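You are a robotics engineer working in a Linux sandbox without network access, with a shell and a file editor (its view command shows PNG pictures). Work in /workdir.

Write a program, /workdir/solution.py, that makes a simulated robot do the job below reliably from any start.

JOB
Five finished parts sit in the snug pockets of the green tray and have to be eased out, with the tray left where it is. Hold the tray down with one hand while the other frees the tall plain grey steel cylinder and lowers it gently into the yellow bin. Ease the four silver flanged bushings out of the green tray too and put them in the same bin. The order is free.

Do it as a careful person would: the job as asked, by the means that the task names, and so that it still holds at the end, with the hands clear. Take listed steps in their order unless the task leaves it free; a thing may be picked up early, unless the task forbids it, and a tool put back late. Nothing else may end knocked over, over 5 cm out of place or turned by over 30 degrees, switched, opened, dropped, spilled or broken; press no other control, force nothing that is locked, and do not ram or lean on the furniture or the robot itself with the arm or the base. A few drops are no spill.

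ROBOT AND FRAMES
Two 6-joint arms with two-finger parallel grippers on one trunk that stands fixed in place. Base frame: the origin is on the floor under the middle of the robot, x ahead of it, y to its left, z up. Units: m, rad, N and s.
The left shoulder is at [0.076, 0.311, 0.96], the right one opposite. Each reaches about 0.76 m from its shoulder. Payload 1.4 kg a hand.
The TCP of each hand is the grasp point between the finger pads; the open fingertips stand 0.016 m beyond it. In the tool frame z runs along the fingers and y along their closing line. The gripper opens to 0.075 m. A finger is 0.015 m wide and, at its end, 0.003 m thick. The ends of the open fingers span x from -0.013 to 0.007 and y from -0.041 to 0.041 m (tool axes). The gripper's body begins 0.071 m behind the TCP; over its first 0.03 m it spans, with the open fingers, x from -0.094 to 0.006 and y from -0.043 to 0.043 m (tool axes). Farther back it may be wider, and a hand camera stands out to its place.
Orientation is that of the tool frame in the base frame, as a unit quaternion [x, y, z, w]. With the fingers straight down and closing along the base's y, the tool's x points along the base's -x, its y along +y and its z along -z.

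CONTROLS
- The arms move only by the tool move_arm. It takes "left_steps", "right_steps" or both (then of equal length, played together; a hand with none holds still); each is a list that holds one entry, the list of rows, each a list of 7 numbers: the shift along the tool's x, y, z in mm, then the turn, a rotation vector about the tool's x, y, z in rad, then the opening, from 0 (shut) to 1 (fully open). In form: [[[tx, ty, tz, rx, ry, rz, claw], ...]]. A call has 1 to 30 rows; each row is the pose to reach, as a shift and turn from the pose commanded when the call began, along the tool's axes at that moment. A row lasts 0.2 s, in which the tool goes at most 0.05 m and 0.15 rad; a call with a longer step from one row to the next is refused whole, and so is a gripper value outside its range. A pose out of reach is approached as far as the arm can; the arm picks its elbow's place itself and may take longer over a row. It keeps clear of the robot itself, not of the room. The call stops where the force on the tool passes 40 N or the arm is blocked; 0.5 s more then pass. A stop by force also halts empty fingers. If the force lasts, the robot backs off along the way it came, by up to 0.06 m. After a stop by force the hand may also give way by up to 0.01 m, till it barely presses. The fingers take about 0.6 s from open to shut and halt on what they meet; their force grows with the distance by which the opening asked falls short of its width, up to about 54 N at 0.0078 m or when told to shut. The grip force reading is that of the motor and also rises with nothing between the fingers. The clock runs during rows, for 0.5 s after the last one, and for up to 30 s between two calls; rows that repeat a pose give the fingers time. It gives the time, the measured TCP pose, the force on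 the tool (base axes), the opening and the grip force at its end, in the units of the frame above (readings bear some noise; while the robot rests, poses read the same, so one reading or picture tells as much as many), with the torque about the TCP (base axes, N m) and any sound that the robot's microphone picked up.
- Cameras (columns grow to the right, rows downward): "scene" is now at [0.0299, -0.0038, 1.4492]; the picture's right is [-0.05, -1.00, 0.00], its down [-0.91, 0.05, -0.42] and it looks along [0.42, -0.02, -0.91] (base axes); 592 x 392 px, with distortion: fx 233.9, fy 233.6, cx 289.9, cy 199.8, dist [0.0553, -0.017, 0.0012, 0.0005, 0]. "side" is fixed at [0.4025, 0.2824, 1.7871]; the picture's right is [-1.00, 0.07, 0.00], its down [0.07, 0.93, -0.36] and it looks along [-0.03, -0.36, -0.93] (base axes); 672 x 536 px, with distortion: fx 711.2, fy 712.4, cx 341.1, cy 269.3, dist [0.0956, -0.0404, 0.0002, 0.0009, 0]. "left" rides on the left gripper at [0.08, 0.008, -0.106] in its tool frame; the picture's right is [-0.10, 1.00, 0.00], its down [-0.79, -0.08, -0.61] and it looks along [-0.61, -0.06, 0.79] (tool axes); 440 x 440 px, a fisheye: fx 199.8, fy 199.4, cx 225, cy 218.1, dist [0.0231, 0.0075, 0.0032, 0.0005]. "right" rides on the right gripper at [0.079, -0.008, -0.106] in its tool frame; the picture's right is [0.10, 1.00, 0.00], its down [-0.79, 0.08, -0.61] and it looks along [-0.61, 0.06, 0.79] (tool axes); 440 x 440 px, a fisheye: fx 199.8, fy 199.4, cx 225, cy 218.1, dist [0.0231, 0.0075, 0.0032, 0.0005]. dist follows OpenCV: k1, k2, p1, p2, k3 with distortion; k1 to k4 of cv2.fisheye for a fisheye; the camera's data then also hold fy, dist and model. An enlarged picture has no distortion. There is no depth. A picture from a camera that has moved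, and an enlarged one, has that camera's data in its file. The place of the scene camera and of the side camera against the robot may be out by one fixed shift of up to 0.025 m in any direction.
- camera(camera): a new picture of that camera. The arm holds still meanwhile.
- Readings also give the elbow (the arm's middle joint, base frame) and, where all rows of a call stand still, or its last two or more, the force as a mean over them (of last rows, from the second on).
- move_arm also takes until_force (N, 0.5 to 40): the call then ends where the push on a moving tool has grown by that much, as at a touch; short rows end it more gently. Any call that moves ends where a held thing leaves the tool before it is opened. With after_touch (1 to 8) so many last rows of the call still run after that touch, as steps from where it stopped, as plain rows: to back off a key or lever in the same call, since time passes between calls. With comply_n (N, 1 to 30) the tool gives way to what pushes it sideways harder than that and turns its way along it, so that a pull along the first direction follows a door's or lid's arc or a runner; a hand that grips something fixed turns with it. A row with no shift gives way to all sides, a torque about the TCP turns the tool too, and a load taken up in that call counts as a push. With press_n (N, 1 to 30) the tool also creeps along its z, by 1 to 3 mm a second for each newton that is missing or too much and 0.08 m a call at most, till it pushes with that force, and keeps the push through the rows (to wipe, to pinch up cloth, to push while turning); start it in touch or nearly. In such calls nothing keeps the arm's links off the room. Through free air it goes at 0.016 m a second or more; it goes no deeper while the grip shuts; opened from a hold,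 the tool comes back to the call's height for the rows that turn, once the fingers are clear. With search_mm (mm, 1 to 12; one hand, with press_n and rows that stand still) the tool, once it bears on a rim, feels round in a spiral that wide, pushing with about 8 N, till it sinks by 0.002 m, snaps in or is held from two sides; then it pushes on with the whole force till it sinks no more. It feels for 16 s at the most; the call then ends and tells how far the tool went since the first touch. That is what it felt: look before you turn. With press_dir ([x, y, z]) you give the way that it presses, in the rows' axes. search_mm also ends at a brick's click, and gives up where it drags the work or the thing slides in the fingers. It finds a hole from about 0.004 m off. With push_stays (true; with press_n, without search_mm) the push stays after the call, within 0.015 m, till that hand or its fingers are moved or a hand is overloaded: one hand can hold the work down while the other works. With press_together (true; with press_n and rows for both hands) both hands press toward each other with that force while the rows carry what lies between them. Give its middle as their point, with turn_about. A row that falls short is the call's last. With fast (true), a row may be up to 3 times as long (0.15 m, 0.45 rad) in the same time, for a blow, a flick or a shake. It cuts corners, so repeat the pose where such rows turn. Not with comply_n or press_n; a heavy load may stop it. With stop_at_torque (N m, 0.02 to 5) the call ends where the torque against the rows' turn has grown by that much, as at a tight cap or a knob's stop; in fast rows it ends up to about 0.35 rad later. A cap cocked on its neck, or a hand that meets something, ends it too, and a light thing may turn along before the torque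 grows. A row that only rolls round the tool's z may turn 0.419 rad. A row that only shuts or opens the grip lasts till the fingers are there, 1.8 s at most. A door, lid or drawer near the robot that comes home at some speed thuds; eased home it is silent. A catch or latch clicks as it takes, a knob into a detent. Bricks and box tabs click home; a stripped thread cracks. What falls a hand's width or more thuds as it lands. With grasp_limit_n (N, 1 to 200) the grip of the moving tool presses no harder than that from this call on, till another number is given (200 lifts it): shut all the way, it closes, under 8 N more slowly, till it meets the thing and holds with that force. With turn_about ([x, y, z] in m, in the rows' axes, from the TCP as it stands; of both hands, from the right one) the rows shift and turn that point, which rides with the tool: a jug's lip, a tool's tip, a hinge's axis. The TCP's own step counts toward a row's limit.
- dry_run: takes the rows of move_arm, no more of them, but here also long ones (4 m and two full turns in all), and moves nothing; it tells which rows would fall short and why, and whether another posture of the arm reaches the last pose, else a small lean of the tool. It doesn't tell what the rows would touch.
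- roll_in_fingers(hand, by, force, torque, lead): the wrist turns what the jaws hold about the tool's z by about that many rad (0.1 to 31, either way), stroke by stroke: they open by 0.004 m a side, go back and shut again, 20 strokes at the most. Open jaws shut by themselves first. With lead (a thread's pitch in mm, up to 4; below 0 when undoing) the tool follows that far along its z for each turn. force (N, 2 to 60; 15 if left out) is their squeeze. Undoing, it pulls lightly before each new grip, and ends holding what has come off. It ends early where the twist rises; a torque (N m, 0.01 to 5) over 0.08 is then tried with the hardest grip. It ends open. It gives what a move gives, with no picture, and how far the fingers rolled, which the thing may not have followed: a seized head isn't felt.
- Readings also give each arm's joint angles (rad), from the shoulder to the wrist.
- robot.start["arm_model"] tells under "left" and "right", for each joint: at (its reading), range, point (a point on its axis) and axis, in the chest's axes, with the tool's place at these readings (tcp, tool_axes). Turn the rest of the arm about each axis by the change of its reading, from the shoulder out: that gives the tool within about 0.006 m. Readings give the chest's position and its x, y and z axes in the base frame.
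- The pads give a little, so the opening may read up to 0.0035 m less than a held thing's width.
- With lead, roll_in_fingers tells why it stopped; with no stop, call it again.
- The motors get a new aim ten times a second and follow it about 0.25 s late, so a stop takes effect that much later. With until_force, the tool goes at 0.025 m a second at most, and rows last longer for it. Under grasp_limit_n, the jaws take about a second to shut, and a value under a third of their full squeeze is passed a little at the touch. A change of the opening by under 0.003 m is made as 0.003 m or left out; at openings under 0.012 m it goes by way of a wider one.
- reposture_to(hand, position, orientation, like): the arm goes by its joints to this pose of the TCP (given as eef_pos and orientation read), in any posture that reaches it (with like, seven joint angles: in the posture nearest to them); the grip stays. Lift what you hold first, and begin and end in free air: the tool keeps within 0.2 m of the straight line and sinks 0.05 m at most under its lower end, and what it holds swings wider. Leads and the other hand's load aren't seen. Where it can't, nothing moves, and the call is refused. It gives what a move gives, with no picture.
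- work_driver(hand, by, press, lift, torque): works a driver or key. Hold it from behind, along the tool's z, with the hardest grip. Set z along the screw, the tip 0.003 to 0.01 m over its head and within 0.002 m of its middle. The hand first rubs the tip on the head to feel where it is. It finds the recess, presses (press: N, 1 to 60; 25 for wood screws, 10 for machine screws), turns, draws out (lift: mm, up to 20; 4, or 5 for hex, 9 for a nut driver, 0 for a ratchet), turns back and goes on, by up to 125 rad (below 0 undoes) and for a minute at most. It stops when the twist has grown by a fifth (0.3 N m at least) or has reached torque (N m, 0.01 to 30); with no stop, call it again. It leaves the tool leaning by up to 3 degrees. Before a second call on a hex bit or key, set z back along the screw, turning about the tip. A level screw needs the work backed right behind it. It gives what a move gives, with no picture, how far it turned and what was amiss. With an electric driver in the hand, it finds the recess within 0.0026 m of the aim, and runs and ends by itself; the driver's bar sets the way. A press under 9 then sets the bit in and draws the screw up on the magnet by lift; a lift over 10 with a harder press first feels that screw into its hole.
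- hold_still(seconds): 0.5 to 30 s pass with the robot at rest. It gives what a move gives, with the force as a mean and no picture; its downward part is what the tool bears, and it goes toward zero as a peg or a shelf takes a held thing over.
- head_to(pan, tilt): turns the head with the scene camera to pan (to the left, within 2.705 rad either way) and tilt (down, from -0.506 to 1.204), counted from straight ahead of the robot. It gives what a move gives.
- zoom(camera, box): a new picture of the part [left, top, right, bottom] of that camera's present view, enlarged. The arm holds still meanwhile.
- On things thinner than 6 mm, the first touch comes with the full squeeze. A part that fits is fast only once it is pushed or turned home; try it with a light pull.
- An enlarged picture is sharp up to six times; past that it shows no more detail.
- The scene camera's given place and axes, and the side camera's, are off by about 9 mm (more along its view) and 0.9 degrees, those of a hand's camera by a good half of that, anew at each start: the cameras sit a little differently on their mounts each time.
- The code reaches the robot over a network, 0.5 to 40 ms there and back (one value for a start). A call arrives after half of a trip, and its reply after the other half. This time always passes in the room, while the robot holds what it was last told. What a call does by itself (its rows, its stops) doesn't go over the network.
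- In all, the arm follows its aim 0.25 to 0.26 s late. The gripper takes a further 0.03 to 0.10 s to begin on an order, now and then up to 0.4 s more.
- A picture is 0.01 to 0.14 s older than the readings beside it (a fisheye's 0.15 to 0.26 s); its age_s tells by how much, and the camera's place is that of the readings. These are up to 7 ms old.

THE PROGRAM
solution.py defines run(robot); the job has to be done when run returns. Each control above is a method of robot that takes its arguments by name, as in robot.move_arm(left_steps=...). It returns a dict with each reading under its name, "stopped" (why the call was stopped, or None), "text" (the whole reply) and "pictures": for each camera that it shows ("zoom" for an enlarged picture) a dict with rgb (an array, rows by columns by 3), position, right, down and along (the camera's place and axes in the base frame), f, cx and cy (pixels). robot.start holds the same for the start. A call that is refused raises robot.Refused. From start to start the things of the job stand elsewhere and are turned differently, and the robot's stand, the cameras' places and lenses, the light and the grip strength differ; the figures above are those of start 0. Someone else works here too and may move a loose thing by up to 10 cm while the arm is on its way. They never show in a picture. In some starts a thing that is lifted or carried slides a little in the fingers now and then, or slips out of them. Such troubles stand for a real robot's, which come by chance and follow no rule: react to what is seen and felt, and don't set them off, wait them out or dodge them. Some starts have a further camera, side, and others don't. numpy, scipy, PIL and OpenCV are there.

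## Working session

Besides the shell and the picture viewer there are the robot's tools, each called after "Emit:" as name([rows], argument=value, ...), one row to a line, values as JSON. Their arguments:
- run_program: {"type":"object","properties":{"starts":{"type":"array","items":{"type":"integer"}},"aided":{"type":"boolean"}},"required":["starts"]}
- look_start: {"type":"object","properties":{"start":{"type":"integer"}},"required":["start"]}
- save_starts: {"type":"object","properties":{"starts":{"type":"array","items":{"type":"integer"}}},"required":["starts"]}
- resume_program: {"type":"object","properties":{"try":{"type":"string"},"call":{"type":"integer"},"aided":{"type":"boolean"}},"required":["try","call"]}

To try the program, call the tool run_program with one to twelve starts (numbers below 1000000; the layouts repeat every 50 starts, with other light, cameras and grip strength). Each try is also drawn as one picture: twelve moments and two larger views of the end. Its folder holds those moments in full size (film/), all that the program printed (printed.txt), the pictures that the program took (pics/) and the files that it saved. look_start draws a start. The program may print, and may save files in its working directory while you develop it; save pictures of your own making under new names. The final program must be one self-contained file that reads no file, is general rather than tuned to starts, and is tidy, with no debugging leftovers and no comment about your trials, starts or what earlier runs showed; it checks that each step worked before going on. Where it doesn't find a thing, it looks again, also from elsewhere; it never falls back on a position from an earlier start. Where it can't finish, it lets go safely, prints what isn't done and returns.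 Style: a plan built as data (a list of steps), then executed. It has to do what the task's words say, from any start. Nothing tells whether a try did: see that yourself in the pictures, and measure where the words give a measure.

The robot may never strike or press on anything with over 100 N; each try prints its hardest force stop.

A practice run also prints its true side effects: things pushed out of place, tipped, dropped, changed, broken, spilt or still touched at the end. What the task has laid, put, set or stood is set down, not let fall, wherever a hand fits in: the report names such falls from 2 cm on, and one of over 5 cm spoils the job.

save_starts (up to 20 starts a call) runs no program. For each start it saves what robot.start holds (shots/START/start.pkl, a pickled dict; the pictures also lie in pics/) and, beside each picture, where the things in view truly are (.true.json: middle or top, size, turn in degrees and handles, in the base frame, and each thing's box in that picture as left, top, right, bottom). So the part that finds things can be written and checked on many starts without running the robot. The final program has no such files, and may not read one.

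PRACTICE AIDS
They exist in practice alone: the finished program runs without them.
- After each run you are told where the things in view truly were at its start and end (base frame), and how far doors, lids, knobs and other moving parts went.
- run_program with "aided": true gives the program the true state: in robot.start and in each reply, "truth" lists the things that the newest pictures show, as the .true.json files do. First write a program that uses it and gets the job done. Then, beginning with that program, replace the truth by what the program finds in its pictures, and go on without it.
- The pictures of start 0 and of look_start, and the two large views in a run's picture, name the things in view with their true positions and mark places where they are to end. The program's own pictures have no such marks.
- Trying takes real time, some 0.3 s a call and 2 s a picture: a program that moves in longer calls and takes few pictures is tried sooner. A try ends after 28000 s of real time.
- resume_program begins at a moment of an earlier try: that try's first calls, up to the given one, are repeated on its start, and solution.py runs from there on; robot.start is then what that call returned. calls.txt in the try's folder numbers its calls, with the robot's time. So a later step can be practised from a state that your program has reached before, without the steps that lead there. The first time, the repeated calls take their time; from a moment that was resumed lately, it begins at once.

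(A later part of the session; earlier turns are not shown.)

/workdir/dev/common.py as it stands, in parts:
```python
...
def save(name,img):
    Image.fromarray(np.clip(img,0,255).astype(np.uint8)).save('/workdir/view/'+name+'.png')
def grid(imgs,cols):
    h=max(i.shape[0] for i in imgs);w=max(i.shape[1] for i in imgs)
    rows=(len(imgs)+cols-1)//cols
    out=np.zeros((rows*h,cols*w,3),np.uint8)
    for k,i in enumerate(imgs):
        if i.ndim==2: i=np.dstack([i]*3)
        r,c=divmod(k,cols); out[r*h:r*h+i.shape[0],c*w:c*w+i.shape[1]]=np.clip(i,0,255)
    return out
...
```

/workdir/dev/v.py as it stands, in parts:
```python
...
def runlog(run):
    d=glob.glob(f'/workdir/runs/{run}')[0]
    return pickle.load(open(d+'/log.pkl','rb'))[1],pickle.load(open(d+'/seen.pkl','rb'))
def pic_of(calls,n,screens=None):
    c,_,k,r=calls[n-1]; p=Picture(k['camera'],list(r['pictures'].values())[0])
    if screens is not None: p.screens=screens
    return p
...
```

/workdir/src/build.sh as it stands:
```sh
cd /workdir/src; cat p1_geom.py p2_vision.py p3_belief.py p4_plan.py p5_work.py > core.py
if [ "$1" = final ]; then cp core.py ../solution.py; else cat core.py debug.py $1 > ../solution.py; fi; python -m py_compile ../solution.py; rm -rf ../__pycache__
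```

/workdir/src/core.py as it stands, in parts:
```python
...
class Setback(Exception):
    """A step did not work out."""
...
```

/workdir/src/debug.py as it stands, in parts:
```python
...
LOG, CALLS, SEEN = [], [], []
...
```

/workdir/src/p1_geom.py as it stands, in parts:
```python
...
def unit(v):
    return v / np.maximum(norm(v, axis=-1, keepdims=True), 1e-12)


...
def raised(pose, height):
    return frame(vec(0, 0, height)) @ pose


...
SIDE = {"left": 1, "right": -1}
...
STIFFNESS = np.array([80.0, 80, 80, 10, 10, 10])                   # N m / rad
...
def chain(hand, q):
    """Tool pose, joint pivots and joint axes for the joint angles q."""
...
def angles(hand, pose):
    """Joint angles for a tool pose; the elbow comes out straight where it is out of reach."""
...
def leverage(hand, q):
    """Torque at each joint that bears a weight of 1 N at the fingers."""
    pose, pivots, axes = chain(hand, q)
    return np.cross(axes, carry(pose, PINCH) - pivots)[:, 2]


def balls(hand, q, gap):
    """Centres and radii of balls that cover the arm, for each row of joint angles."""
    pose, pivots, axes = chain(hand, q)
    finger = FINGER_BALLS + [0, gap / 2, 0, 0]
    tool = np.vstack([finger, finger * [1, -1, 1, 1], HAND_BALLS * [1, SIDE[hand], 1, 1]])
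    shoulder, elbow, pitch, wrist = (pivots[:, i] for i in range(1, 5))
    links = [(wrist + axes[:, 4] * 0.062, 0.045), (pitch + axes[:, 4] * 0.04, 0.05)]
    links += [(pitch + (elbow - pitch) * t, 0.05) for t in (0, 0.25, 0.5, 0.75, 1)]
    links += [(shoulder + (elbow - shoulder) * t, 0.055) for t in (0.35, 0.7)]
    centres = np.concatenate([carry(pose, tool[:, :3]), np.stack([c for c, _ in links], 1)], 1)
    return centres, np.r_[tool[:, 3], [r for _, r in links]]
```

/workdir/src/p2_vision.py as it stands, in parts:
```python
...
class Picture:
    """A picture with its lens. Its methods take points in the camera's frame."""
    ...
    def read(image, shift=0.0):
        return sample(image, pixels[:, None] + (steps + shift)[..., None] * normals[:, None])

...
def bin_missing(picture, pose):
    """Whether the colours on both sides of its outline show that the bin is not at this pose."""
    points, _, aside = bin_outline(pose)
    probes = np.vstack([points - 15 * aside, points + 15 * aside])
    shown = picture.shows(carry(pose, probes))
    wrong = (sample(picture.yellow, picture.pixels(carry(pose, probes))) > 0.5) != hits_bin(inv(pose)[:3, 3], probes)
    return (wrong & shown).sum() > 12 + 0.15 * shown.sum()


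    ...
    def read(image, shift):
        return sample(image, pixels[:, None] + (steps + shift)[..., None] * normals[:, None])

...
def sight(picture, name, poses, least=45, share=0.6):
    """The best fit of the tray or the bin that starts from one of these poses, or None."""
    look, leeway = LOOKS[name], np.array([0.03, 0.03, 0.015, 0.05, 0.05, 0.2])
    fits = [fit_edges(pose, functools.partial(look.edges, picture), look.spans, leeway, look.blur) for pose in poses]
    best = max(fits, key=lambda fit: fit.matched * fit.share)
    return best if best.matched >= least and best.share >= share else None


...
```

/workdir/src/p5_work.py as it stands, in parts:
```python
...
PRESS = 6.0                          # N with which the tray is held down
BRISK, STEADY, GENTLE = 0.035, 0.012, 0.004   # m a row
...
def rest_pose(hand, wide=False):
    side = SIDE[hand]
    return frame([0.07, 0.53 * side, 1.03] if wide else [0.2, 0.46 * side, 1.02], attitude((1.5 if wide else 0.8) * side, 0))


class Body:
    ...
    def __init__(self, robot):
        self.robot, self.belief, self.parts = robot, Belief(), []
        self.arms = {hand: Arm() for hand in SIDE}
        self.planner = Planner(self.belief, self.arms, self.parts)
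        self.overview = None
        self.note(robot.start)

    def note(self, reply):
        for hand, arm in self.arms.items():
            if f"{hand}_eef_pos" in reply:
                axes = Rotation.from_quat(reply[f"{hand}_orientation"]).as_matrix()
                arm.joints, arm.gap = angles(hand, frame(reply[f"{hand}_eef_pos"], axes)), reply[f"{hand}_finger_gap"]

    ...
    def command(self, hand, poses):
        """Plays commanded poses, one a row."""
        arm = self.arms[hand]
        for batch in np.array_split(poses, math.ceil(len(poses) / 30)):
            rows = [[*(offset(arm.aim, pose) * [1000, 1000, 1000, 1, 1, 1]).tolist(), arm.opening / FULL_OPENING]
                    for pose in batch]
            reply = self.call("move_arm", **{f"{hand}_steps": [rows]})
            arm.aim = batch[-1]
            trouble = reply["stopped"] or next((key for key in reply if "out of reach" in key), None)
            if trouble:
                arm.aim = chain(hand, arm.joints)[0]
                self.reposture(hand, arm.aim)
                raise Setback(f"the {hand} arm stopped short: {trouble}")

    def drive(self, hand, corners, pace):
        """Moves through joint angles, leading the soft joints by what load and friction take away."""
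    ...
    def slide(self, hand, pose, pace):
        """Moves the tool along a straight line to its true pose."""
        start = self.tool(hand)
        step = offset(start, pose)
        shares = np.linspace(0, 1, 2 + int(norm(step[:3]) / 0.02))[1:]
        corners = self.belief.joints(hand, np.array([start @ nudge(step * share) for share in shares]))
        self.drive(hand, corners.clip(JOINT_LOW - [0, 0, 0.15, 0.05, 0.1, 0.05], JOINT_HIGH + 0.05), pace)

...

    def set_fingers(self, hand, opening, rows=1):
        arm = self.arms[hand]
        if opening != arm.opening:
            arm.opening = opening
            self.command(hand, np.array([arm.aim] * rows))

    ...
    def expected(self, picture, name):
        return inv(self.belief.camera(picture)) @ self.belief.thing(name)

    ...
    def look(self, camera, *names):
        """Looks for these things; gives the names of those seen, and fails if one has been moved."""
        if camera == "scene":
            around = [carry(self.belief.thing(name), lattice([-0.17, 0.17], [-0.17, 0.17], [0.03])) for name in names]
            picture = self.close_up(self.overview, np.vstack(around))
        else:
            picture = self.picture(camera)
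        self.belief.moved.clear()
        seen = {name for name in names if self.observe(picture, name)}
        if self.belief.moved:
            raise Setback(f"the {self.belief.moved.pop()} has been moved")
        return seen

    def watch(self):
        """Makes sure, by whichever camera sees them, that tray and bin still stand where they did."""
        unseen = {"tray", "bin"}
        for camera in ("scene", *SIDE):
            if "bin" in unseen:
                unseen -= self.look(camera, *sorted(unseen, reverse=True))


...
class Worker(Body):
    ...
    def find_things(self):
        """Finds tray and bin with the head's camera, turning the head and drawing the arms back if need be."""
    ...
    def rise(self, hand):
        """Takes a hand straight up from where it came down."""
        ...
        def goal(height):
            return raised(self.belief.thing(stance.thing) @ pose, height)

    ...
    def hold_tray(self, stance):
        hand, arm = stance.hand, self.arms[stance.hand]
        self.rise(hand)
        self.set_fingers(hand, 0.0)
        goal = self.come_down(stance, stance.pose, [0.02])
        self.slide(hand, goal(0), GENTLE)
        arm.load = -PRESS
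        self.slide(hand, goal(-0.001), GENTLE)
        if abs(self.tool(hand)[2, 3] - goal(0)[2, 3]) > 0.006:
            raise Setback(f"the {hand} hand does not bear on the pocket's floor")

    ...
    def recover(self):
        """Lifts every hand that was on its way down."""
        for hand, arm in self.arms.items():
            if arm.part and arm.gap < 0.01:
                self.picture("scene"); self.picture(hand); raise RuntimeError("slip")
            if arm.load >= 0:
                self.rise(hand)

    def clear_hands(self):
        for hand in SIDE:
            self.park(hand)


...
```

```bash
cd /workdir/src; python - <<'E'
def sub(f,*pairs):
    s=open(f).read()
    for a,b in pairs:
        assert s.count(a)==1,(f,a,s.count(a))
        s=s.replace(a,b)
    open(f,'w').write(s)
open('/workdir/src/ed.py','w').write('''def sub(f,*pairs):
    s=open('/workdir/src/'+f).read()
    for a,b in pairs:
        assert s.count(a)==1,(f,a,s.count(a))
        s=s.replace(a,b)
    open('/workdir/src/'+f,'w').write(s)
def between(f,a,b,new):
    s=open('/workdir/src/'+f).read(); i=s.index(a); j=s.index(b,i) if b else len(s)
    open('/workdir/src/'+f,'w').write(s[:i]+new+s[j:])
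''')
sub('p1_geom.py',('''    links += [(shoulder + (elbow''','''    hump = np.cross(unit(pitch - elbow), axes[:, 1])
    links += [(pitch + (elbow - pitch + 0.06 * hump) * t, 0.05) for t in (0.45, 0.75)]
    links += [(shoulder + (elbow'''))
sub('p2_vision.py',('> 12 + 0.15 * shown.sum()','> 12 + 0.25 * shown.sum()'),
('''    return best if best.matched >= least and best.share >= share else None''','''    pinned = np.linalg.eigvalsh(inv(best.cover)[:2, :2])[0] > 0.002 ** -2
    return best if pinned and best.matched >= least and best.share >= share else None'''))
sub('p5_work.py',('''        self.note(robot.start)
''','''        self.note(robot.start)
        for hand, arm in self.arms.items():
            arm.aim = chain(hand, arm.joints)[0]
            arm.mount = inv(arm.aim) @ Picture(hand, robot.start["pictures"][hand]).pose
'''),
('''            arm.aim = chain(hand, arm.joints)[0]
            arm.mount = inv(arm.aim) @ Picture(hand, self.robot.start["pictures"][hand]).pose
            self.command(hand, raised(arm.aim, np.linspace(0, max(0, 1.02 - arm.aim[2, 3]), 7)))
''','''            self.drive(hand, [np.where([0, 1, 1, 1, 0, 0], angles(hand, rest_pose(hand)), arm.joints)], BRISK)
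'''),
('''        arm.load = -PRESS
        self.slide(hand, goal(-0.001), GENTLE)
''','''        self.press(hand, PRESS / 2)
        self.press(hand, PRESS)
'''),
('''    def set_fingers(''','''    def press(self, hand, force):
        """Bears straight down with this force where the fingers stand."""
        arm = self.arms[hand]
        arm.load = -force
        aim = arm.joints + leverage(hand, arm.joints) * arm.load / STIFFNESS
        self.command(hand, chain(hand, np.linspace(angles(hand, arm.aim), aim, 5)[1:])[0])

    def set_fingers('''),
('''        if self.belief.moved:
            raise Setback(f"the {self.belief.moved.pop()} has been moved")
''','''        if self.belief.moved:
            raise Setback(f"the {self.belief.moved.pop()} has been moved")
        if "bin" in set(names) - seen and bin_missing(picture, self.expected(picture, "bin")):
            self.lost = True
            raise Setback("the bin is not where it was")
'''),
('''        self.overview = None
''','''        self.overview, self.lost = None, False
'''),
('''        unseen = {"tray", "bin"}
        for camera in ("scene", *SIDE):
            if "bin" in unseen:
                unseen -= self.look(camera, *sorted(unseen, reverse=True))
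''','''        any("bin" in self.look(camera, "tray", "bin") for camera in ("scene", "right", "left"))
'''),
('''            if arm.load >= 0:
                self.rise(hand)
''','''            if arm.load >= 0:
                self.rise(hand)
        if self.lost:
            self.lost = False
            self.clear_hands()
            self.find_things()
'''))
E
bash build.sh
```

```text
(no output)
```

Emit:
run_program(starts=[4,6,10,11,12,16,19,21,23,26], aided=true)

```text
start 4: the program ran to its end; ended at 645 s after 359 calls; force stops 0; side effects: none; picture: runs/019_start4/film.png
truly, at the start (base frame, m): pocket tray middle [0.57, 0.175, 0.723], turned -90.0 degrees; steel blank middle [0.545, 0.099, 0.749], turned -90.0 degrees; parts bin middle [0.525, -0.176, 0.777], turned -93.0 degrees; flanged bushing middle [0.545, 0.2, 0.732], turned -90.0 degrees; flanged bushing middle [0.595, 0.2, 0.732], turned -90.0 degrees; flanged bushing middle [0.595, 0.15, 0.732], turned -90.0 degrees; flanged bushing middle [0.595, 0.251, 0.732], turned -90.0 degrees; bench scale tare button middle [0.689, -0.315, 0.734], slid to -0.0 (shut 0.0, open 0.002); bench scale middle [0.775, -0.26, 0.724], turned -90.0 degrees
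truly, at the end (base frame, m): pocket tray middle [0.568, 0.173, 0.723], turned -90.0 degrees; steel blank middle [0.506, -0.174, 0.749], turned -142.0 degrees; parts bin middle [0.525, -0.176, 0.777], turned -93.0 degrees; flanged bushing middle [0.459, -0.136, 0.732], turned -93.0 degrees; flanged bushing middle [0.555, -0.161, 0.732], turned -79.0 degrees; flanged bushing middle [0.452, -0.19, 0.732], turned -62.0 degrees; flanged bushing middle [0.583, -0.196, 0.732], turned 5.0 degrees
truly, parts that move: bench scale tare button slides from 0 (shut) to 2 (open) mm: -0 at the start, -0 to -0 on the way, -0 at the end; gauge lifting lever turns from 0 (shut) to 60 (open) degrees: 0 at the start, 0 to 0 on the way, 0 at the end; gauge power button slides from 0 (shut) to 3 (open) mm: -0 at the start, -0 to -0 on the way, -0 at the end; gauge plunger slides from 0 (shut) to 21 (open) mm: -0 at the start, -0 to -0 on the way, -0 at the end
put bushing 1 into the bin: there is no room to set the flanged bushing down
put bushing 2 into the bin: there is no room to set the flanged bushing down
put bushing 3 into the bin: there is no room to set the flanged bushing down
put bushing 4 into the bin: there is no room to set the flanged bushing down

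start 6: the program ran to its end; ended at 412 s after 269 calls; force stops 0; side effects: sample is still touched; picture: runs/019_start6/film.png
truly, at the start (base frame, m): pocket tray middle [0.57, 0.07, 0.723], turned -90.0 degrees; steel blank middle [0.545, -0.006, 0.749], turned -90.0 degrees; parts bin middle [0.497, -0.228, 0.777], turned 154.0 degrees; flanged bushing middle [0.545, 0.095, 0.732], turned -90.0 degrees; flanged bushing middle [0.595, 0.095, 0.732], turned -90.0 degrees; flanged bushing middle [0.595, 0.045, 0.732], turned -90.0 degrees; flanged bushing middle [0.595, 0.146, 0.732], turned -90.0 degrees
truly, at the end (base frame, m): pocket tray middle [0.569, 0.069, 0.723], turned -90.0 degrees; steel blank middle [0.504, -0.223, 0.749], turned -137.0 degrees; parts bin middle [0.497, -0.228, 0.777], turned 154.0 degrees; flanged bushing middle [0.636, -0.088, 0.786], turned 173.0 degrees; flanged bushing middle [0.595, 0.094, 0.732], turned -90.0 degrees; flanged bushing middle [0.55, -0.165, 0.732], turned -74.0 degrees; flanged bushing middle [0.595, 0.145, 0.732], turned -90.0 degrees; marker pen middle [0.85, -0.07, 0.724], turned -82.0 degrees; hex key middle [0.91, -0.09, 0.717], turned -102.0 degrees; bench scale middle [0.775, -0.36, 0.724], turned -90.0 degrees; bench scale tare button middle [0.689, -0.415, 0.734], slid to -0.0 (shut 0.0, open 0.002); gauge power button middle [0.962, -0.35, 0.881], slid to -0.0 (shut 0.0, open 0.003); gauge plunger middle [0.98, -0.35, 0.792], slid to -0.0 (shut 0.0, open 0.021); gauge lifting lever middle [0.935, -0.393, 0.9], turned to 0.0 degrees (shut 0.0, open 60.0)
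truly, parts that move: bench scale tare button slides from 0 (shut) to 2 (open) mm: -0 at the start, -0 to -0 on the way, -0 at the end; gauge lifting lever turns from 0 (shut) to 60 (open) degrees: 0 at the start, 0 to 0 on the way, 0 at the end; gauge power button slides from 0 (shut) to 3 (open) mm: -0 at the start, -0 to -0 on the way, -0 at the end; gauge plunger slides from 0 (shut) to 21 (open) mm: -0 at the start, -0 to -0 on the way, -0 at the end
put bushing 2 into the bin: there is no room to set the flanged bushing down
put bushing 2 into the bin: there is no room to set the flanged bushing down
put bushing 2 into the bin: there is no room to set the flanged bushing down
put bushing 2 into the bin: there is no room to set the flanged bushing down
put bushing 2 into the bin: there is no room to set the flanged bushing down

start 10: the program ran to its end; ended at 87 s after 59 calls; force stops 0; side effects: pack tray is still touched; spare blank is still touched; picture: runs/019_start10/film.png
truly, at the start (base frame, m): pocket tray middle [0.57, 0.245, 0.723], turned -90.0 degrees; steel blank middle [0.545, 0.169, 0.749], turned -90.0 degrees; parts bin middle [0.491, -0.125, 0.777], turned 23.0 degrees; flanged bushing middle [0.545, 0.27, 0.732], turned -90.0 degrees; flanged bushing middle [0.595, 0.27, 0.732], turned -90.0 degrees; flanged bushing middle [0.595, 0.22, 0.732], turned -90.0 degrees; flanged bushing middle [0.595, 0.321, 0.732], turned -90.0 degrees; bench scale tare button middle [0.689, -0.315, 0.734], slid to -0.0 (shut 0.0, open 0.002); bench scale middle [0.775, -0.26, 0.724], turned -90.0 degrees
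truly, at the end (base frame, m): pocket tray middle [0.57, 0.245, 0.723], turned -90.0 degrees; steel blank middle [0.545, 0.169, 0.749], turned -90.0 degrees; parts bin middle [0.491, -0.125, 0.777], turned 23.0 degrees; flanged bushing middle [0.545, 0.27, 0.732], turned -90.0 degrees; flanged bushing middle [0.596, 0.27, 0.732], turned -90.0 degrees; flanged bushing middle [0.595, 0.22, 0.732], turned -90.0 degrees; flanged bushing middle [0.596, 0.321, 0.732], turned -90.0 degrees; reject tray middle [0.707, 0.585, 0.735], turned -90.0 degrees; marker pen middle [0.85, 0.105, 0.724], turned -82.0 degrees; hex key middle [0.91, 0.085, 0.717], turned -102.0 degrees
truly, parts that move: bench scale tare button slides from 0 (shut) to 2 (open) mm: -0 at the start, -0 to -0 on the way, -0 at the end; gauge lifting lever turns from 0 (shut) to 60 (open) degrees: 0 at the start, 0 to 0 on the way, 0 at the end; gauge power button slides from 0 (shut) to 3 (open) mm: -0 at the start, -0 to -0 on the way, -0 at the end
put the steel cylinder into the bin: move_arm was refused: row 1 steps farther than a row can; nothing moved
put the steel cylinder into the bin: move_arm was refused: row 1 steps farther than a row can; nothing moved
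put the steel cylinder into the bin: move_arm was refused: row 1 steps farther than a row can; nothing moved
put the steel cylinder into the bin: move_arm was refused: row 1 steps farther than a row can; nothing moved
put the steel cylinder into the bin: move_arm was refused: row 1 steps farther than a row can; nothing moved

start 11: the program ran to its end; ended at 793 s after 431 calls; force stops 0; side effects: none; picture: runs/019_start11/film.png
truly, at the start (base frame, m): pocket tray middle [0.47, 0.079, 0.723], turned -90.0 degrees; steel blank middle [0.445, 0.003, 0.749], turned -90.0 degrees; parts bin middle [0.396, -0.214, 0.777], turned 84.0 degrees; flanged bushing middle [0.445, 0.104, 0.732], turned -90.0 degrees; flanged bushing middle [0.495, 0.104, 0.732], turned -90.0 degrees; flanged bushing middle [0.495, 0.054, 0.732], turned -90.0 degrees; flanged bushing middle [0.495, 0.155, 0.732], turned -90.0 degrees; bench scale middle [0.675, -0.36, 0.724], turned -90.0 degrees; gauge lifting lever middle [0.835, -0.393, 0.9], turned to 0.0 degrees (shut 0.0, open 60.0)
truly, at the end (base frame, m): pocket tray middle [0.469, 0.079, 0.723], turned -90.0 degrees; steel blank middle [0.415, -0.25, 0.749], turned -14.0 degrees; parts bin middle [0.396, -0.214, 0.777], turned 84.0 degrees; flanged bushing middle [0.321, -0.19, 0.732], turned 97.0 degrees; flanged bushing middle [0.348, -0.248, 0.732], turned -109.0 degrees; flanged bushing middle [0.472, -0.238, 0.732], turned -121.0 degrees; flanged bushing middle [0.408, -0.18, 0.732], turned 28.0 degrees
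truly, parts that move: gauge lifting lever turns from 0 (shut) to 60 (open) degrees: 0 at the start, 0 to 0 on the way, 0 at the end; bench scale tare button slides from 0 (shut) to 2 (open) mm: -0 at the start, -0 to -0 on the way, -0 at the end; gauge power button slides from 0 (shut) to 3 (open) mm: -0 at the start, -0 to -0 on the way, -0 at the end; gauge plunger slides from 0 (shut) to 21 (open) mm: -0 at the start, -0 to -0 on the way, -0 at the end

start 12: the program ran to its end; ended at 185 s after 101 calls; force stops 0; side effects: sample was dropped, not set down; flanged bushing was let fall 5 cm into its place; picture: runs/019_start12/film.png
truly, at the start (base frame, m): pocket tray middle [0.302, 0.363, 0.723], turned -45.0 degrees; steel blank middle [0.338, 0.291, 0.749], turned -45.0 degrees; parts bin middle [0.506, 0.064, 0.777], turned -45.0 degrees; flanged bushing middle [0.266, 0.363, 0.732], turned -45.0 degrees; flanged bushing middle [0.302, 0.398, 0.732], turned -45.0 degrees; flanged bushing middle [0.338, 0.363, 0.732], turned -45.0 degrees; flanged bushing middle [0.266, 0.434, 0.732], turned -45.0 degrees; reject tray middle [0.158, 0.7, 0.735], turned -45.0 degrees; marker pen middle [0.599, 0.462, 0.724], turned -37.0 degrees
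truly, at the end (base frame, m): pocket tray middle [0.302, 0.363, 0.723], turned -45.0 degrees; steel blank middle [0.477, 0.038, 0.749], turned -66.0 degrees; parts bin middle [0.506, 0.064, 0.777], turned -45.0 degrees; flanged bushing middle [0.267, 0.363, 0.732], turned -45.0 degrees; flanged bushing middle [0.302, 0.399, 0.732], turned -45.0 degrees; flanged bushing middle [0.344, 0.368, 0.739], turned -50.0 degrees; flanged bushing middle [0.267, 0.435, 0.732], turned -45.0 degrees; marker pen middle [0.599, 0.462, 0.724], turned -37.0 degrees; hex key middle [0.655, 0.49, 0.717], turned -57.0 degrees; bench scale middle [0.697, 0.258, 0.724], turned -45.0 degrees; bench scale tare button middle [0.675, 0.158, 0.734], slid to -0.0 (shut 0.0, open 0.002); reject tray middle [0.158, 0.7, 0.735], turned -45.0 degrees
truly, parts that move: bench scale tare button slides from 0 (shut) to 2 (open) mm: -0 at the start, -0 to -0 on the way, -0 at the end; gauge lifting lever turns from 0 (shut) to 60 (open) degrees: 0 at the start, 0 to 0 on the way, 0 at the end
put the steel cylinder into the bin: the right arm stopped short: stopped in row 14 (right hand): the arm was blocked; the commanded pose is now the measured one
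put the steel cylinder into the bin: the right arm stopped short: stopped in row 8 (right hand): the arm was blocked; the commanded pose is now the measured one
put the steel cylinder into the bin: the right arm stopped short: stopped in row 8 (right hand): the arm was blocked; the commanded pose is now the measured one
put bushing 1 into the bin: the left arm stopped short: stopped in row 6 (left hand): the held thing left the tool; the commanded pose is now the measured one
ution.py", line 1257, in recover
    self.picture("scene"); self.picture(hand); raise RuntimeError("slip")
                                               ^^^^^^^^^^^^^^^^^^^^^^^^^^
RuntimeError: slip

start 16: the program ran to its end; ended at 402 s after 238 calls; force stops 0; side effects: none; picture: runs/019_start16/film.png
truly, at the start (base frame, m): pocket tray middle [0.52, 0.214, 0.723], turned -90.0 degrees; steel blank middle [0.495, 0.138, 0.749], turned -90.0 degrees; parts bin middle [0.553, -0.052, 0.777], turned 87.0 degrees; flanged bushing middle [0.495, 0.239, 0.732], turned -90.0 degrees; flanged bushing middle [0.545, 0.239, 0.732], turned -90.0 degrees; flanged bushing middle [0.545, 0.189, 0.732], turned -90.0 degrees; flanged bushing middle [0.545, 0.29, 0.732], turned -90.0 degrees; bench scale tare button middle [0.639, -0.315, 0.734], slid to -0.0 (shut 0.0, open 0.002); bench scale middle [0.725, -0.26, 0.724], turned -90.0 degrees
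truly, at the end (base frame, m): pocket tray middle [0.519, 0.214, 0.723], turned -90.0 degrees; steel blank middle [0.531, -0.048, 0.749], turned -39.0 degrees; parts bin middle [0.553, -0.052, 0.777], turned 86.0 degrees; flanged bushing middle [0.494, 0.239, 0.732], turned -90.0 degrees; flanged bushing middle [0.622, 0.112, 0.728], turned -82.0 degrees; flanged bushing middle [0.614, -0.076, 0.732], turned -16.0 degrees; flanged bushing middle [0.545, 0.289, 0.732], turned -90.0 degrees; marker pen middle [0.8, 0.074, 0.724], turned -82.0 degrees; hex key middle [0.86, 0.054, 0.717], turned -102.0 degrees; bench scale middle [0.725, -0.26, 0.724], turned -90.0 degrees; bench scale tare button middle [0.639, -0.315, 0.734], slid to -0.0 (shut 0.0, open 0.002); reject tray middle [0.657, 0.554, 0.735], turned -90.0 degrees
truly, parts that move: bench scale tare button slides from 0 (shut) to 2 (open) mm: -0 at the start, -0 to -0 on the way, -0 at the end; gauge lifting lever turns from 0 (shut) to 60 (open) degrees: 0 at the start, 0 to 0 on the way, 0 at the end; gauge power button slides from 0 (shut) to 3 (open) mm: -0 at the start, -0 to -0 on the way, -0 at the end; gauge plunger slides from 0 (shut) to 21 (open) mm: -0 at the start, -0 to -0 on the way, -0 at the end
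put bushing 1 into the bin: there is no room to set the flanged bushing down
put bushing 2 into the bin: there is no room to set the flanged bushing down
put bushing 2 into the bin: no hand can take the flanged bushing from the bench toward the bin
put bushing 2 into the bin: no hand can take the flanged bushing from the bench toward the bin
put bushing 2 into the bin: no hand can take the flanged bushing from the bench toward the bin
put bushing 2 into the bin: no hand can take the flanged bushing from the bench toward the bin

start 19: the program ran to its end; ended at 89 s after 58 calls; force stops 0; side effects: pack tray is still touched; picture: runs/019_start19/film.png
truly, at the start (base frame, m): pocket tray middle [0.57, 0.048, 0.723], turned -90.0 degrees; steel blank middle [0.545, -0.028, 0.749], turned -90.0 degrees; parts bin middle [0.537, -0.205, 0.777], turned -10.0 degrees; flanged bushing middle [0.545, 0.073, 0.732], turned -90.0 degrees; flanged bushing middle [0.595, 0.073, 0.732], turned -90.0 degrees; flanged bushing middle [0.595, 0.023, 0.732], turned -90.0 degrees; flanged bushing middle [0.595, 0.124, 0.732], turned -90.0 degrees
truly, at the end (base frame, m): pocket tray middle [0.57, 0.048, 0.723], turned -90.0 degrees; steel blank middle [0.545, -0.028, 0.749], turned -90.0 degrees; parts bin middle [0.537, -0.205, 0.777], turned -10.0 degrees; flanged bushing middle [0.545, 0.073, 0.732], turned -90.0 degrees; flanged bushing middle [0.595, 0.073, 0.732], turned -90.0 degrees; flanged bushing middle [0.595, 0.023, 0.732], turned -90.0 degrees; flanged bushing middle [0.596, 0.124, 0.732], turned -90.0 degrees; reject tray middle [0.707, 0.388, 0.735], turned -90.0 degrees; bench scale tare button middle [0.689, -0.315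, 0.734], slid to -0.0 (shut 0.0, open 0.002); marker pen middle [0.85, -0.092, 0.724], turned -82.0 degrees; bench scale middle [0.775, -0.26, 0.724], turned -90.0 degrees; hex key middle [0.91, -0.112, 0.717], turned -102.0 degrees
truly, parts that move: bench scale tare button slides from 0 (shut) to 2 (open) mm: -0 at the start, -0 to -0 on the way, -0 at the end; gauge lifting lever turns from 0 (shut) to 60 (open) degrees: 0 at the start, 0 to 0 on the way, 0 at the end
put the steel cylinder into the bin: the right hand does not see the tray
put the steel cylinder into the bin: the right hand does not see the tray
put the steel cylinder into the bin: the right hand does not see the tray
put the steel cylinder into the bin: the right hand does not see the tray
put the steel cylinder into the bin: the right hand does not see the tray

start 21: the program ran to its end; ended at 62 s after 98 calls; force stops 0; side effects: none; picture: runs/019_start21/film.png
truly, at the start (base frame, m): pocket tray middle [0.52, 0.142, 0.723], turned -90.0 degrees; steel blank middle [0.495, 0.066, 0.749], turned -90.0 degrees; parts bin middle [0.494, -0.094, 0.777], turned -69.0 degrees; flanged bushing middle [0.495, 0.167, 0.732], turned -90.0 degrees; flanged bushing middle [0.545, 0.167, 0.732], turned -90.0 degrees; flanged bushing middle [0.545, 0.117, 0.732], turned -90.0 degrees; flanged bushing middle [0.545, 0.218, 0.732], turned -90.0 degrees; bench scale tare button middle [0.639, -0.365, 0.734], slid to -0.0 (shut 0.0, open 0.002); bench scale middle [0.725, -0.31, 0.724], turned -90.0 degrees
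truly, at the end (base frame, m): pocket tray middle [0.52, 0.142, 0.723], turned -90.0 degrees; steel blank middle [0.495, 0.066, 0.749], turned -90.0 degrees; parts bin middle [0.494, -0.094, 0.777], turned -69.0 degrees; flanged bushing middle [0.495, 0.167, 0.732], turned -90.0 degrees; flanged bushing middle [0.545, 0.167, 0.732], turned -90.0 degrees; flanged bushing middle [0.545, 0.117, 0.732], turned -90.0 degrees; flanged bushing middle [0.545, 0.218, 0.732], turned -90.0 degrees
truly, parts that move: bench scale tare button slides from 0 (shut) to 2 (open) mm: -0 at the start, -0 to -0 on the way, -0 at the end
find the tray and the bin: the tray and the bin are not both in sight
find the tray and the bin: the tray and the bin are not both in sight
find the tray and the bin: the tray and the bin are not both in sight
find the tray and the bin: the tray and the bin are not both in sight
find the tray and the bin: the tray and the bin are not both in sight

start 23: the program ran to its end; ended at 75 s after 45 calls; force stops 0; side effects: none; picture: runs/019_start23/film.png
truly, at the start (base frame, m): pocket tray middle [0.52, 0.206, 0.723], turned -90.0 degrees; steel blank middle [0.495, 0.13, 0.749], turned -90.0 degrees; parts bin middle [0.477, -0.003, 0.777], turned -97.0 degrees; flanged bushing middle [0.495, 0.231, 0.732], turned -90.0 degrees; flanged bushing middle [0.545, 0.231, 0.732], turned -90.0 degrees; flanged bushing middle [0.545, 0.181, 0.732], turned -90.0 degrees; flanged bushing middle [0.545, 0.282, 0.732], turned -90.0 degrees; bench scale tare button middle [0.639, -0.315, 0.734], slid to -0.0 (shut 0.0, open 0.002); bench scale middle [0.725, -0.26, 0.724], turned -90.0 degrees
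truly, at the end (base frame, m): pocket tray middle [0.52, 0.206, 0.723], turned -90.0 degrees; steel blank middle [0.495, 0.13, 0.749], turned -90.0 degrees; parts bin middle [0.477, -0.003, 0.777], turned -97.0 degrees; flanged bushing middle [0.495, 0.231, 0.732], turned -90.0 degrees; flanged bushing middle [0.545, 0.231, 0.732], turned -90.0 degrees; flanged bushing middle [0.545, 0.181, 0.732], turned -90.0 degrees; flanged bushing middle [0.545, 0.282, 0.732], turned -90.0 degrees
truly, parts that move: bench scale tare button slides from 0 (shut) to 2 (open) mm: -0 at the start, -0 to -0 on the way, -0 at the end
put the steel cylinder into the bin: no hand can take the steel cylinder from the tray toward the bin
put the steel cylinder into the bin: no hand can take the steel cylinder from the tray toward the bin
put the steel cylinder into the bin: no hand can take the steel cylinder from the tray toward the bin
put the steel cylinder into the bin: no hand can take the steel cylinder from the tray toward the bin
put the steel cylinder into the bin: no hand can take the steel cylinder from the tray toward the bin

start 26: the program ran to its end; ended at 93 s after 57 calls; force stops 0; side effects: none; picture: runs/019_start26/film.png
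truly, at the start (base frame, m): pocket tray middle [0.52, 0.117, 0.723], turned -90.0 degrees; steel blank middle [0.495, 0.041, 0.749], turned -90.0 degrees; parts bin middle [0.446, -0.15, 0.777], turned 21.0 degrees; flanged bushing middle [0.495, 0.142, 0.732], turned -90.0 degrees; flanged bushing middle [0.545, 0.142, 0.732], turned -90.0 degrees; flanged bushing middle [0.545, 0.092, 0.732], turned -90.0 degrees; flanged bushing middle [0.545, 0.193, 0.732], turned -90.0 degrees; bench scale tare button middle [0.639, -0.365, 0.734], slid to -0.0 (shut 0.0, open 0.002); bench scale middle [0.725, -0.31, 0.724], turned -90.0 degrees
truly, at the end (base frame, m): pocket tray middle [0.52, 0.117, 0.723], turned -90.0 degrees; steel blank middle [0.494, 0.037, 0.754], turned -79.0 degrees; parts bin middle [0.446, -0.15, 0.777], turned 21.0 degrees; flanged bushing middle [0.495, 0.142, 0.732], turned -90.0 degrees; flanged bushing middle [0.545, 0.142, 0.732], turned -90.0 degrees; flanged bushing middle [0.545, 0.092, 0.732], turned -90.0 degrees; flanged bushing middle [0.545, 0.193, 0.732], turned -90.0 degrees; reject tray middle [0.657, 0.457, 0.735], turned -90.0 degrees; marker pen middle [0.8, -0.023, 0.724], turned -82.0 degrees; hex key middle [0.86, -0.043, 0.717], turned -102.0 degrees; bench scale middle [0.725, -0.31, 0.724], turned -90.0 degrees
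truly, parts that move: bench scale tare button slides from 0 (shut) to 2 (open) mm: -0 at the start, -0 to -0 on the way, -0 at the end; gauge lifting lever turns from 0 (shut) to 60 (open) degrees: 0 at the start, 0 to 0 on the way, 0 at the end; gauge power button slides from 0 (shut) to 3 (open) mm: -0 at the start, -0 to -0 on the way, -0 at the end
put the steel cylinder into the bin: the right arm stopped short: stopped in row 4 (right hand): the held thing left the tool; the commanded pose is now the measured one
ution.py", line 1257, in recover
    self.picture("scene"); self.picture(hand); raise RuntimeError("slip")
                                               ^^^^^^^^^^^^^^^^^^^^^^^^^^
RuntimeError: slip
```

```bash
cd /workdir; for r in 26 12; do grep -v "learn\|NOT SEEN" runs/019_start$r/dbg.txt | grep -B7 -A26 "held thing left" | grep -v "^right_\(or\|mo\|jo\|el\)\|^left_\(or\|mo\|jo\|el\)\|^chest\|^head\|File\|\^\|^    \|allow" | cut -c1-200 | head -28; echo; done; cd dev; cat > q.py <<'E'
from v import *
ims=[]
for run in ('019_start26','019_start12'):
    calls,seen=runlog(run)
    ims+=[pic_of(calls,n).data['rgb'] for n in (len(calls)-1,len(calls))]
save('a',grid(ims,4))
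E
python q.py
```

```text
right_grasp_force: 41.9
stopped in row 4 (right hand): the held thing left the tool; the commanded pose is now the measured one
 55 SETBACK the right arm stopped short: stopped in row 4 (right hand): the held thing left the tool; the commanded pose is now the measured one
 56    TRUTH ('ste', (0.494, 0.037, 0.754), None, 16)
 57 Traceback (most recent call last):
RuntimeError: slip


stops so far: 3
stopped in row 6 (left hand): the held thing left the tool; the commanded pose is now the measured one
 99 SETBACK the left arm stopped short: stopped in row 6 (left hand): the held thing left the tool; the commanded pose is now the measured one
100    TRUTH ('fla', (0.344, 0.368, 0.739), None, 20)
100    TRUTH ('fla', (0.267, 0.435, 0.732), None, 0)
101 Traceback (most recent call last):
RuntimeError: slip
```

View /workdir/view/a.png

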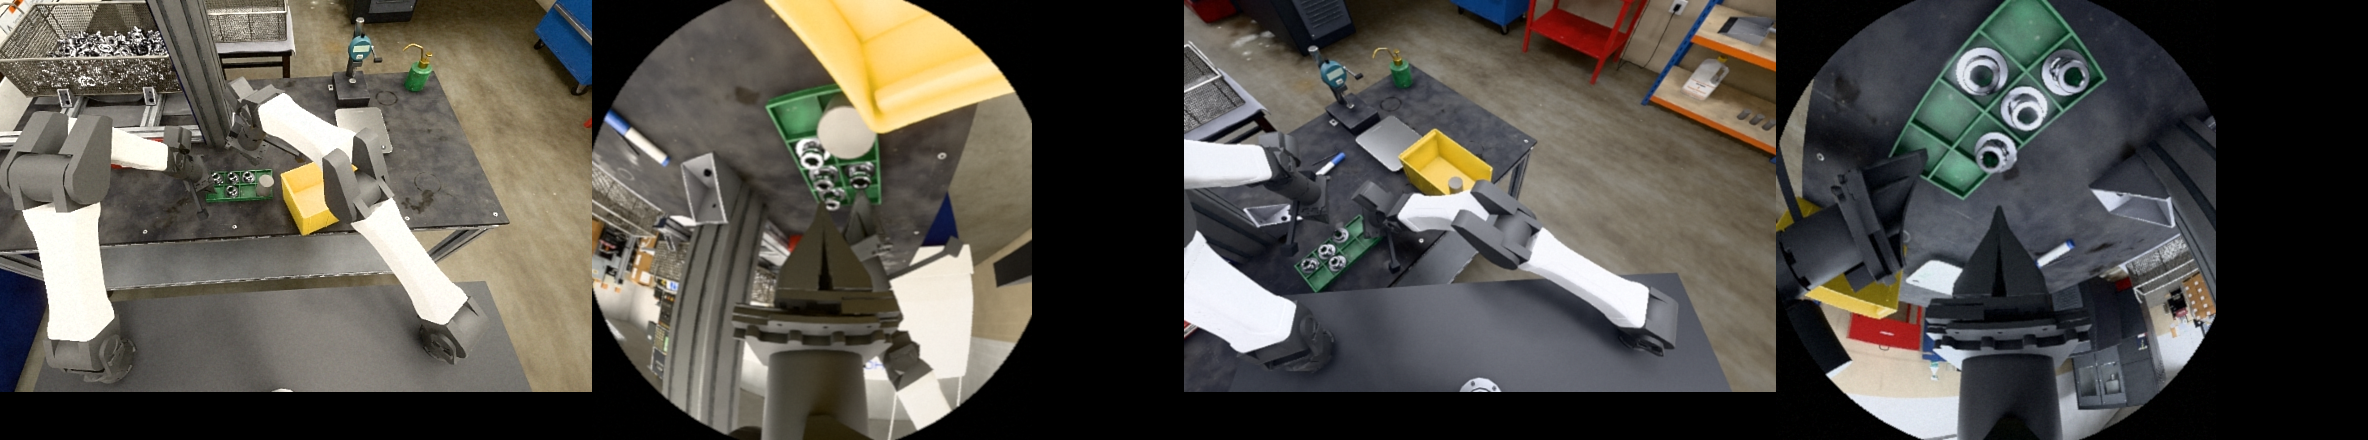

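```bash
cd /workdir; cat > dev/lg.sh <<'E'
grep "^ *[0-9]\+ \|^stopped\|Error" /workdir/runs/$1/dbg.txt | grep -v "${2:-learn\|NOT SEEN\|TRUTH}" | cut -c1-${3:-200}
E
bash dev/lg.sh 019_start26 | tail -12;  bash dev/lg.sh 019_start12 | tail -48; cd dev; cat > q.py <<'E'
from v import *
for run,ns in (('019_start26',(52,53,54)),('019_start12',(96,97,98))):
    calls,seen=runlog(run)
    for n in ns:
        c,_,k,r=calls[n-1]; h=[a for a in k][0][:-6]
        print(n,c,len(k[h+'_steps'][0]),np.array(k[h+'_steps'][0][-1]),r['t'],r[h+'_eef_pos'],r[h+'_finger_gap'],r[h+'_grasp_force'],r['stopped'])
    print([ (a,b) for a,b in r.items() if not a.startswith(("left_", "right_", "text", "pict", "chest", "head", "truth"))])
E
python q.py
```

```text
 38   slide left z 19.6 err [-1.  -0.5  1.4] defl [ -0.  14.  10. -16.  -2.  -4.] F [1.1, 0.9, 3.6] gap 0.0
 45  travel right t 79.3 err [ 0.6 -0.4  0.1] gap 0.06
 48   slide right z 116.4 err [-1.9 -2.4 -2.7] defl [ -3.  -5. -14.   2.   4.   5.] F [-4.8, -2.3, -1.2] gap 0.06
 49   slide right z 89.4 err [-1.1  0.7  1.3] defl [  0.   5.  25. -22.   0.  -1.] F [-0.6, -0.7, 1.2] gap 0.06
 51   slide right z 51.4 err [-0.2 -0.2  1. ] defl [ -2.   7.  19. -17.   1.  -3.] F [-0.1, 1.3, 0.7] gap 0.06
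 53   slide right z 73.3 err [ 2.   1.1 -4.1] defl [  1. -74. -26. -27.   9.   1.] F [4.6, 4.2, -9.2] gap 0.0445
 54 !! t: 92.0
stopped in row 4 (right hand): the held thing left the tool; the commanded pose is now the measured one
 55 SETBACK the right arm stopped short: stopped in row 4 (right hand): the held thing left the tool; the commanded pose is now the measured one
 57 Traceback (most recent call last):
    self.picture("scene"); self.picture(hand); raise RuntimeError("slip")
RuntimeError: slip
 30 ROUTE steel cylinder tray | left tray [75.8 25.2  4. ] tilt 15 side 0 cost 2.7 | right tray [-75.8  25.2   4. ] tilt 48 side 0 cost 1.3 | right bin [  0.  -25.8   4. ] tilt 48 side 0 cost 2.6 4.5s
 32  travel left t 69.1 err [-3.6 -2.3 -1.3] gap 0.0
 35   slide left z 80.5 err [-1.9 -1.1 -2. ] defl [ 6.  2. -9. -3.  1.  9.] F [-1.8, -1.5, -0.1] gap 0.0
 36   slide left z 40.5 err [-1.9 -0.9 -1.6] defl [  2.  -1.  11. -10.  -4.   0.] F [0.6, 0.3, 2.4] gap 0.0
 38   slide left z 20.5 err [-2.7 -2.1  0.8] defl [  2.  19.   4. -20.   2.  -2.] F [-1.1, 0.5, 11.3] gap 0.0
 43  travel right t 88.8 err [-2.5  1.1 -1. ] gap 0.06
 46   slide right z 114.9 err [ 0.1 -0.7 -5.8] defl [  3. -23.  11.  -4.  -5.   1.] F [1.2, 6.0, -1.9] gap 0.06
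 47   slide right z 87.9 err [0.  0.2 2.1] defl [ 3. 14.  9. -8. -2. -4.] F [-0.1, 0.8, 2.1] gap 0.06
 49   slide right z 49.9 err [-0.3 -2.   1.2] defl [  0.  22. -11.   2.  -0.   1.] F [-2.9, -4.9, 1.9] gap 0.06
 50   slide right z 49.9 err [-1.5  0.4  1.5] defl [ 1. 15. -8.  1.  0. -0.] F [-2.9, -6.8, 1.8] gap 0.06
 52 !! t: 101.2
stopped in row 14 (right hand): the arm was blocked; the commanded pose is now the measured one
 53 SETBACK the right arm stopped short: stopped in row 14 (right hand): the arm was blocked; the commanded pose is now the measured one
 54 !! t: 104.6
stopped in row 8 (right hand): the arm was blocked; the commanded pose is now the measured one
 55 SETBACK the right arm stopped short: stopped in row 8 (right hand): the arm was blocked; the commanded pose is now the measured one
 56 !! t: 108.0
stopped in row 8 (right hand): the arm was blocked; the commanded pose is now the measured one
 57 SETBACK the right arm stopped short: stopped in row 8 (right hand): the arm was blocked; the commanded pose is now the measured one
 58   slide right z 114.9 err [ 0.9  1.3 -5.9] defl [  0. -74. -40. -45.  -1.   2.] F [-0.1, 0.2, -8.8] gap 0.0444
 60  travel right t 121.6 err [ 0.5 -0.9 -3.8] gap 0.0444
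 63   slide right z 196.7 err [ 1.4 -0.8 -4.9] defl [  -0.  -71.  -29. -119.   -4.   -6.] F [4.7, 4.5, -7.7] gap 0.0444
 64   slide right z 131.7 err [0.1 0.9 3.3] defl [   1.  -34.  -18. -138.    4.   -1.] F [0.9, 0.5, -4.5] gap 0.0444
 66   slide right z 131.7 err [1.1 1.2 2.8] defl [   3.  -35.  -25. -122.    9.    5.] F [0.5, 0.1, -4.4] gap 0.0444
 67   slide right z 76.7 err [ 0.4 -0.7  2.2] defl [  -1.  -31.  -28. -125.    8.   -0.] F [0.2, 0.5, -5.6] gap 0.0444
 69   slide right z 63.7 err [1.3 0.4 4. ] defl [  -2.  -30.  -32. -123.   13.   -1.] F [-0.3, 0.5, -3.4] gap 0.0444
 70   slide right z 67.8 err [-12.7  -9.4 -19. ] defl [ -1. -18. -11. -43.   1.   0.] F [0.8, 1.7, -3.2] gap 0.0444
 72   slide right z 194.9 err [-0.1 -0.3 -2.8] defl [  1. -15. -11.   9.  -1.  -0.] F [1.8, 1.5, -2.3] gap 0.0595
 73 ROUTE flanged bushing tray | right tray [-75.8  25.2   4. ] tilt 45 side 31 cost 4.2 | left tray [-25.2 -25.2   4. ] tilt 10 side 0 cost 2.1 | left bin [17.5  8.6  4. ] tilt 10 side -10 cost 2.5 2
 74   slide left z 80.5 err [6.7 3.9 2.7] defl [-1.  1. -6. 26.  1. -1.] F [-0.6, 1.0, -2.7] gap 0.0
 75  travel left t 147.5 err [0.9 1.7 3.4] gap 0.0
 77  travel right t 153.6 err [1.2 1.2 3.4] gap 0.0
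 80   slide right z 77.1 err [0.8 1.9 3.8] defl [ 1. 13. -0.  3.  7.  5.] F [-1.7, -4.4, 1.3] gap 0.0
 81   slide right z 37.1 err [-0.2 -1.   1.3] defl [ -0.  18. -16.  -3.   1.  -0.] F [-3.2, -5.2, 1.3] gap 0.0
 83   slide right z 17.1 err [-1.3 -0.4  3. ] defl [ -0.  22. -19.  -3.  -7.  -1.] F [-3.5, -7.9, 2.4] gap 0.0
 87  travel left t 168.4 err [4.4 3.2 3.5] gap 0.037
 90   slide left z 97.0 err [6.2 3.4 4.7] defl [ -6.  20.   4.   8. -12.  -5.] F [-4.3, -0.7, -0.4] gap 0.037
 91   slide left z 55.0 err [4.5 3.7 3.8] defl [ -6.  24.   9.   4. -12.  -5.] F [-1.2, -0.1, 2.7] gap 0.037
 93   slide left z 55.0 err [3.8 3.8 3.6] defl [ -4.  24.   4.  11. -12. -10.] F [-1.2, -0.6, 2.0] gap 0.037
 94   slide left z 32.0 err [4.2 2.9 3.9] defl [ -6.  24.  10.  -2. -11.  -9.] F [-1.4, 0.6, 2.5] gap 0.037
 95   slide left z 32.0 err [3.9 2.4 4. ] defl [ -5.  25.   9.   6.  -9. -10.] F [-0.2, -0.2, 0.7] gap 0.037
 97   slide left z 59.9 err [6.6 3.3 4.9] defl [-3. -1. -2. 11. -4. -7.] F [0.6, 0.4, -3.1] gap 0.0269
 98 !! t: 184.3
stopped in row 6 (left hand): the held thing left the tool; the commanded pose is now the measured one
 99 SETBACK the left arm stopped short: stopped in row 6 (left hand): the held thing left the tool; the commanded pose is now the measured one
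101 Traceback (most recent call last):
    self.picture("scene"); self.picture(hand); raise RuntimeError("slip")
RuntimeError: slip
52 move_arm 3 [ 0.  0.  0.  0.  0. -0.  0.] 87.3 [0.494, 0.0517, 0.7759] 0.0445 53.8 None
53 move_arm 14 [-53.2 -12.4 -60.1   0.1  -0.1  -0.    0. ] 90.6 [0.4957, 0.0526, 0.7959] 0.0445 54.0 None
54 move_arm 8 [-20.6  -2.  -38.5   0.   -0.   -0.    0. ] 92.0 [0.5149, 0.0683, 0.8525] 0.0 41.9 stopped in row 4 (right hand): the held thing left the tool; the commanded pose is now the measured one
[('stopped', 'stopped in row 4 (right hand): the held thing left the tool; the commanded pose is now the measured one'), ('t', 92.0), ("right joints allow a turn about the tool's z of", [2.618, -1.396]), ('stopped in row 4 (right hand)', 'the held thing left the tool; the commanded pose is now the measured one')]
96 move_arm 3 [ 0.  0.  0.  0. -0.  0.  0.] 178.7 [0.3398, 0.3661, 0.7494] 0.0269 59.9 None
97 move_arm 14 [-21.4   5.2 -34.5  -0.   -0.1   0.    0. ] 182.0 [0.3466, 0.3694, 0.7783] 0.0269 59.9 None
98 move_arm 6 [-14.1   3.1 -35.4  -0.   -0.    0.    0. ] 184.3 [0.3533, 0.372, 0.816] 0.0 46.2 stopped in row 6 (left hand): the held thing left the tool; the commanded pose is now the measured one
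[('stopped', 'stopped in row 6 (left hand): the held thing left the tool; the commanded pose is now the measured one'), ('t', 184.3), ("left joints allow a turn about the tool's z of", [1.92, -1.396]), ('stops so far', 3), ('stopped in row 6 (left hand)', 'the held thing left the tool; the commanded pose is now the measured one')]
```

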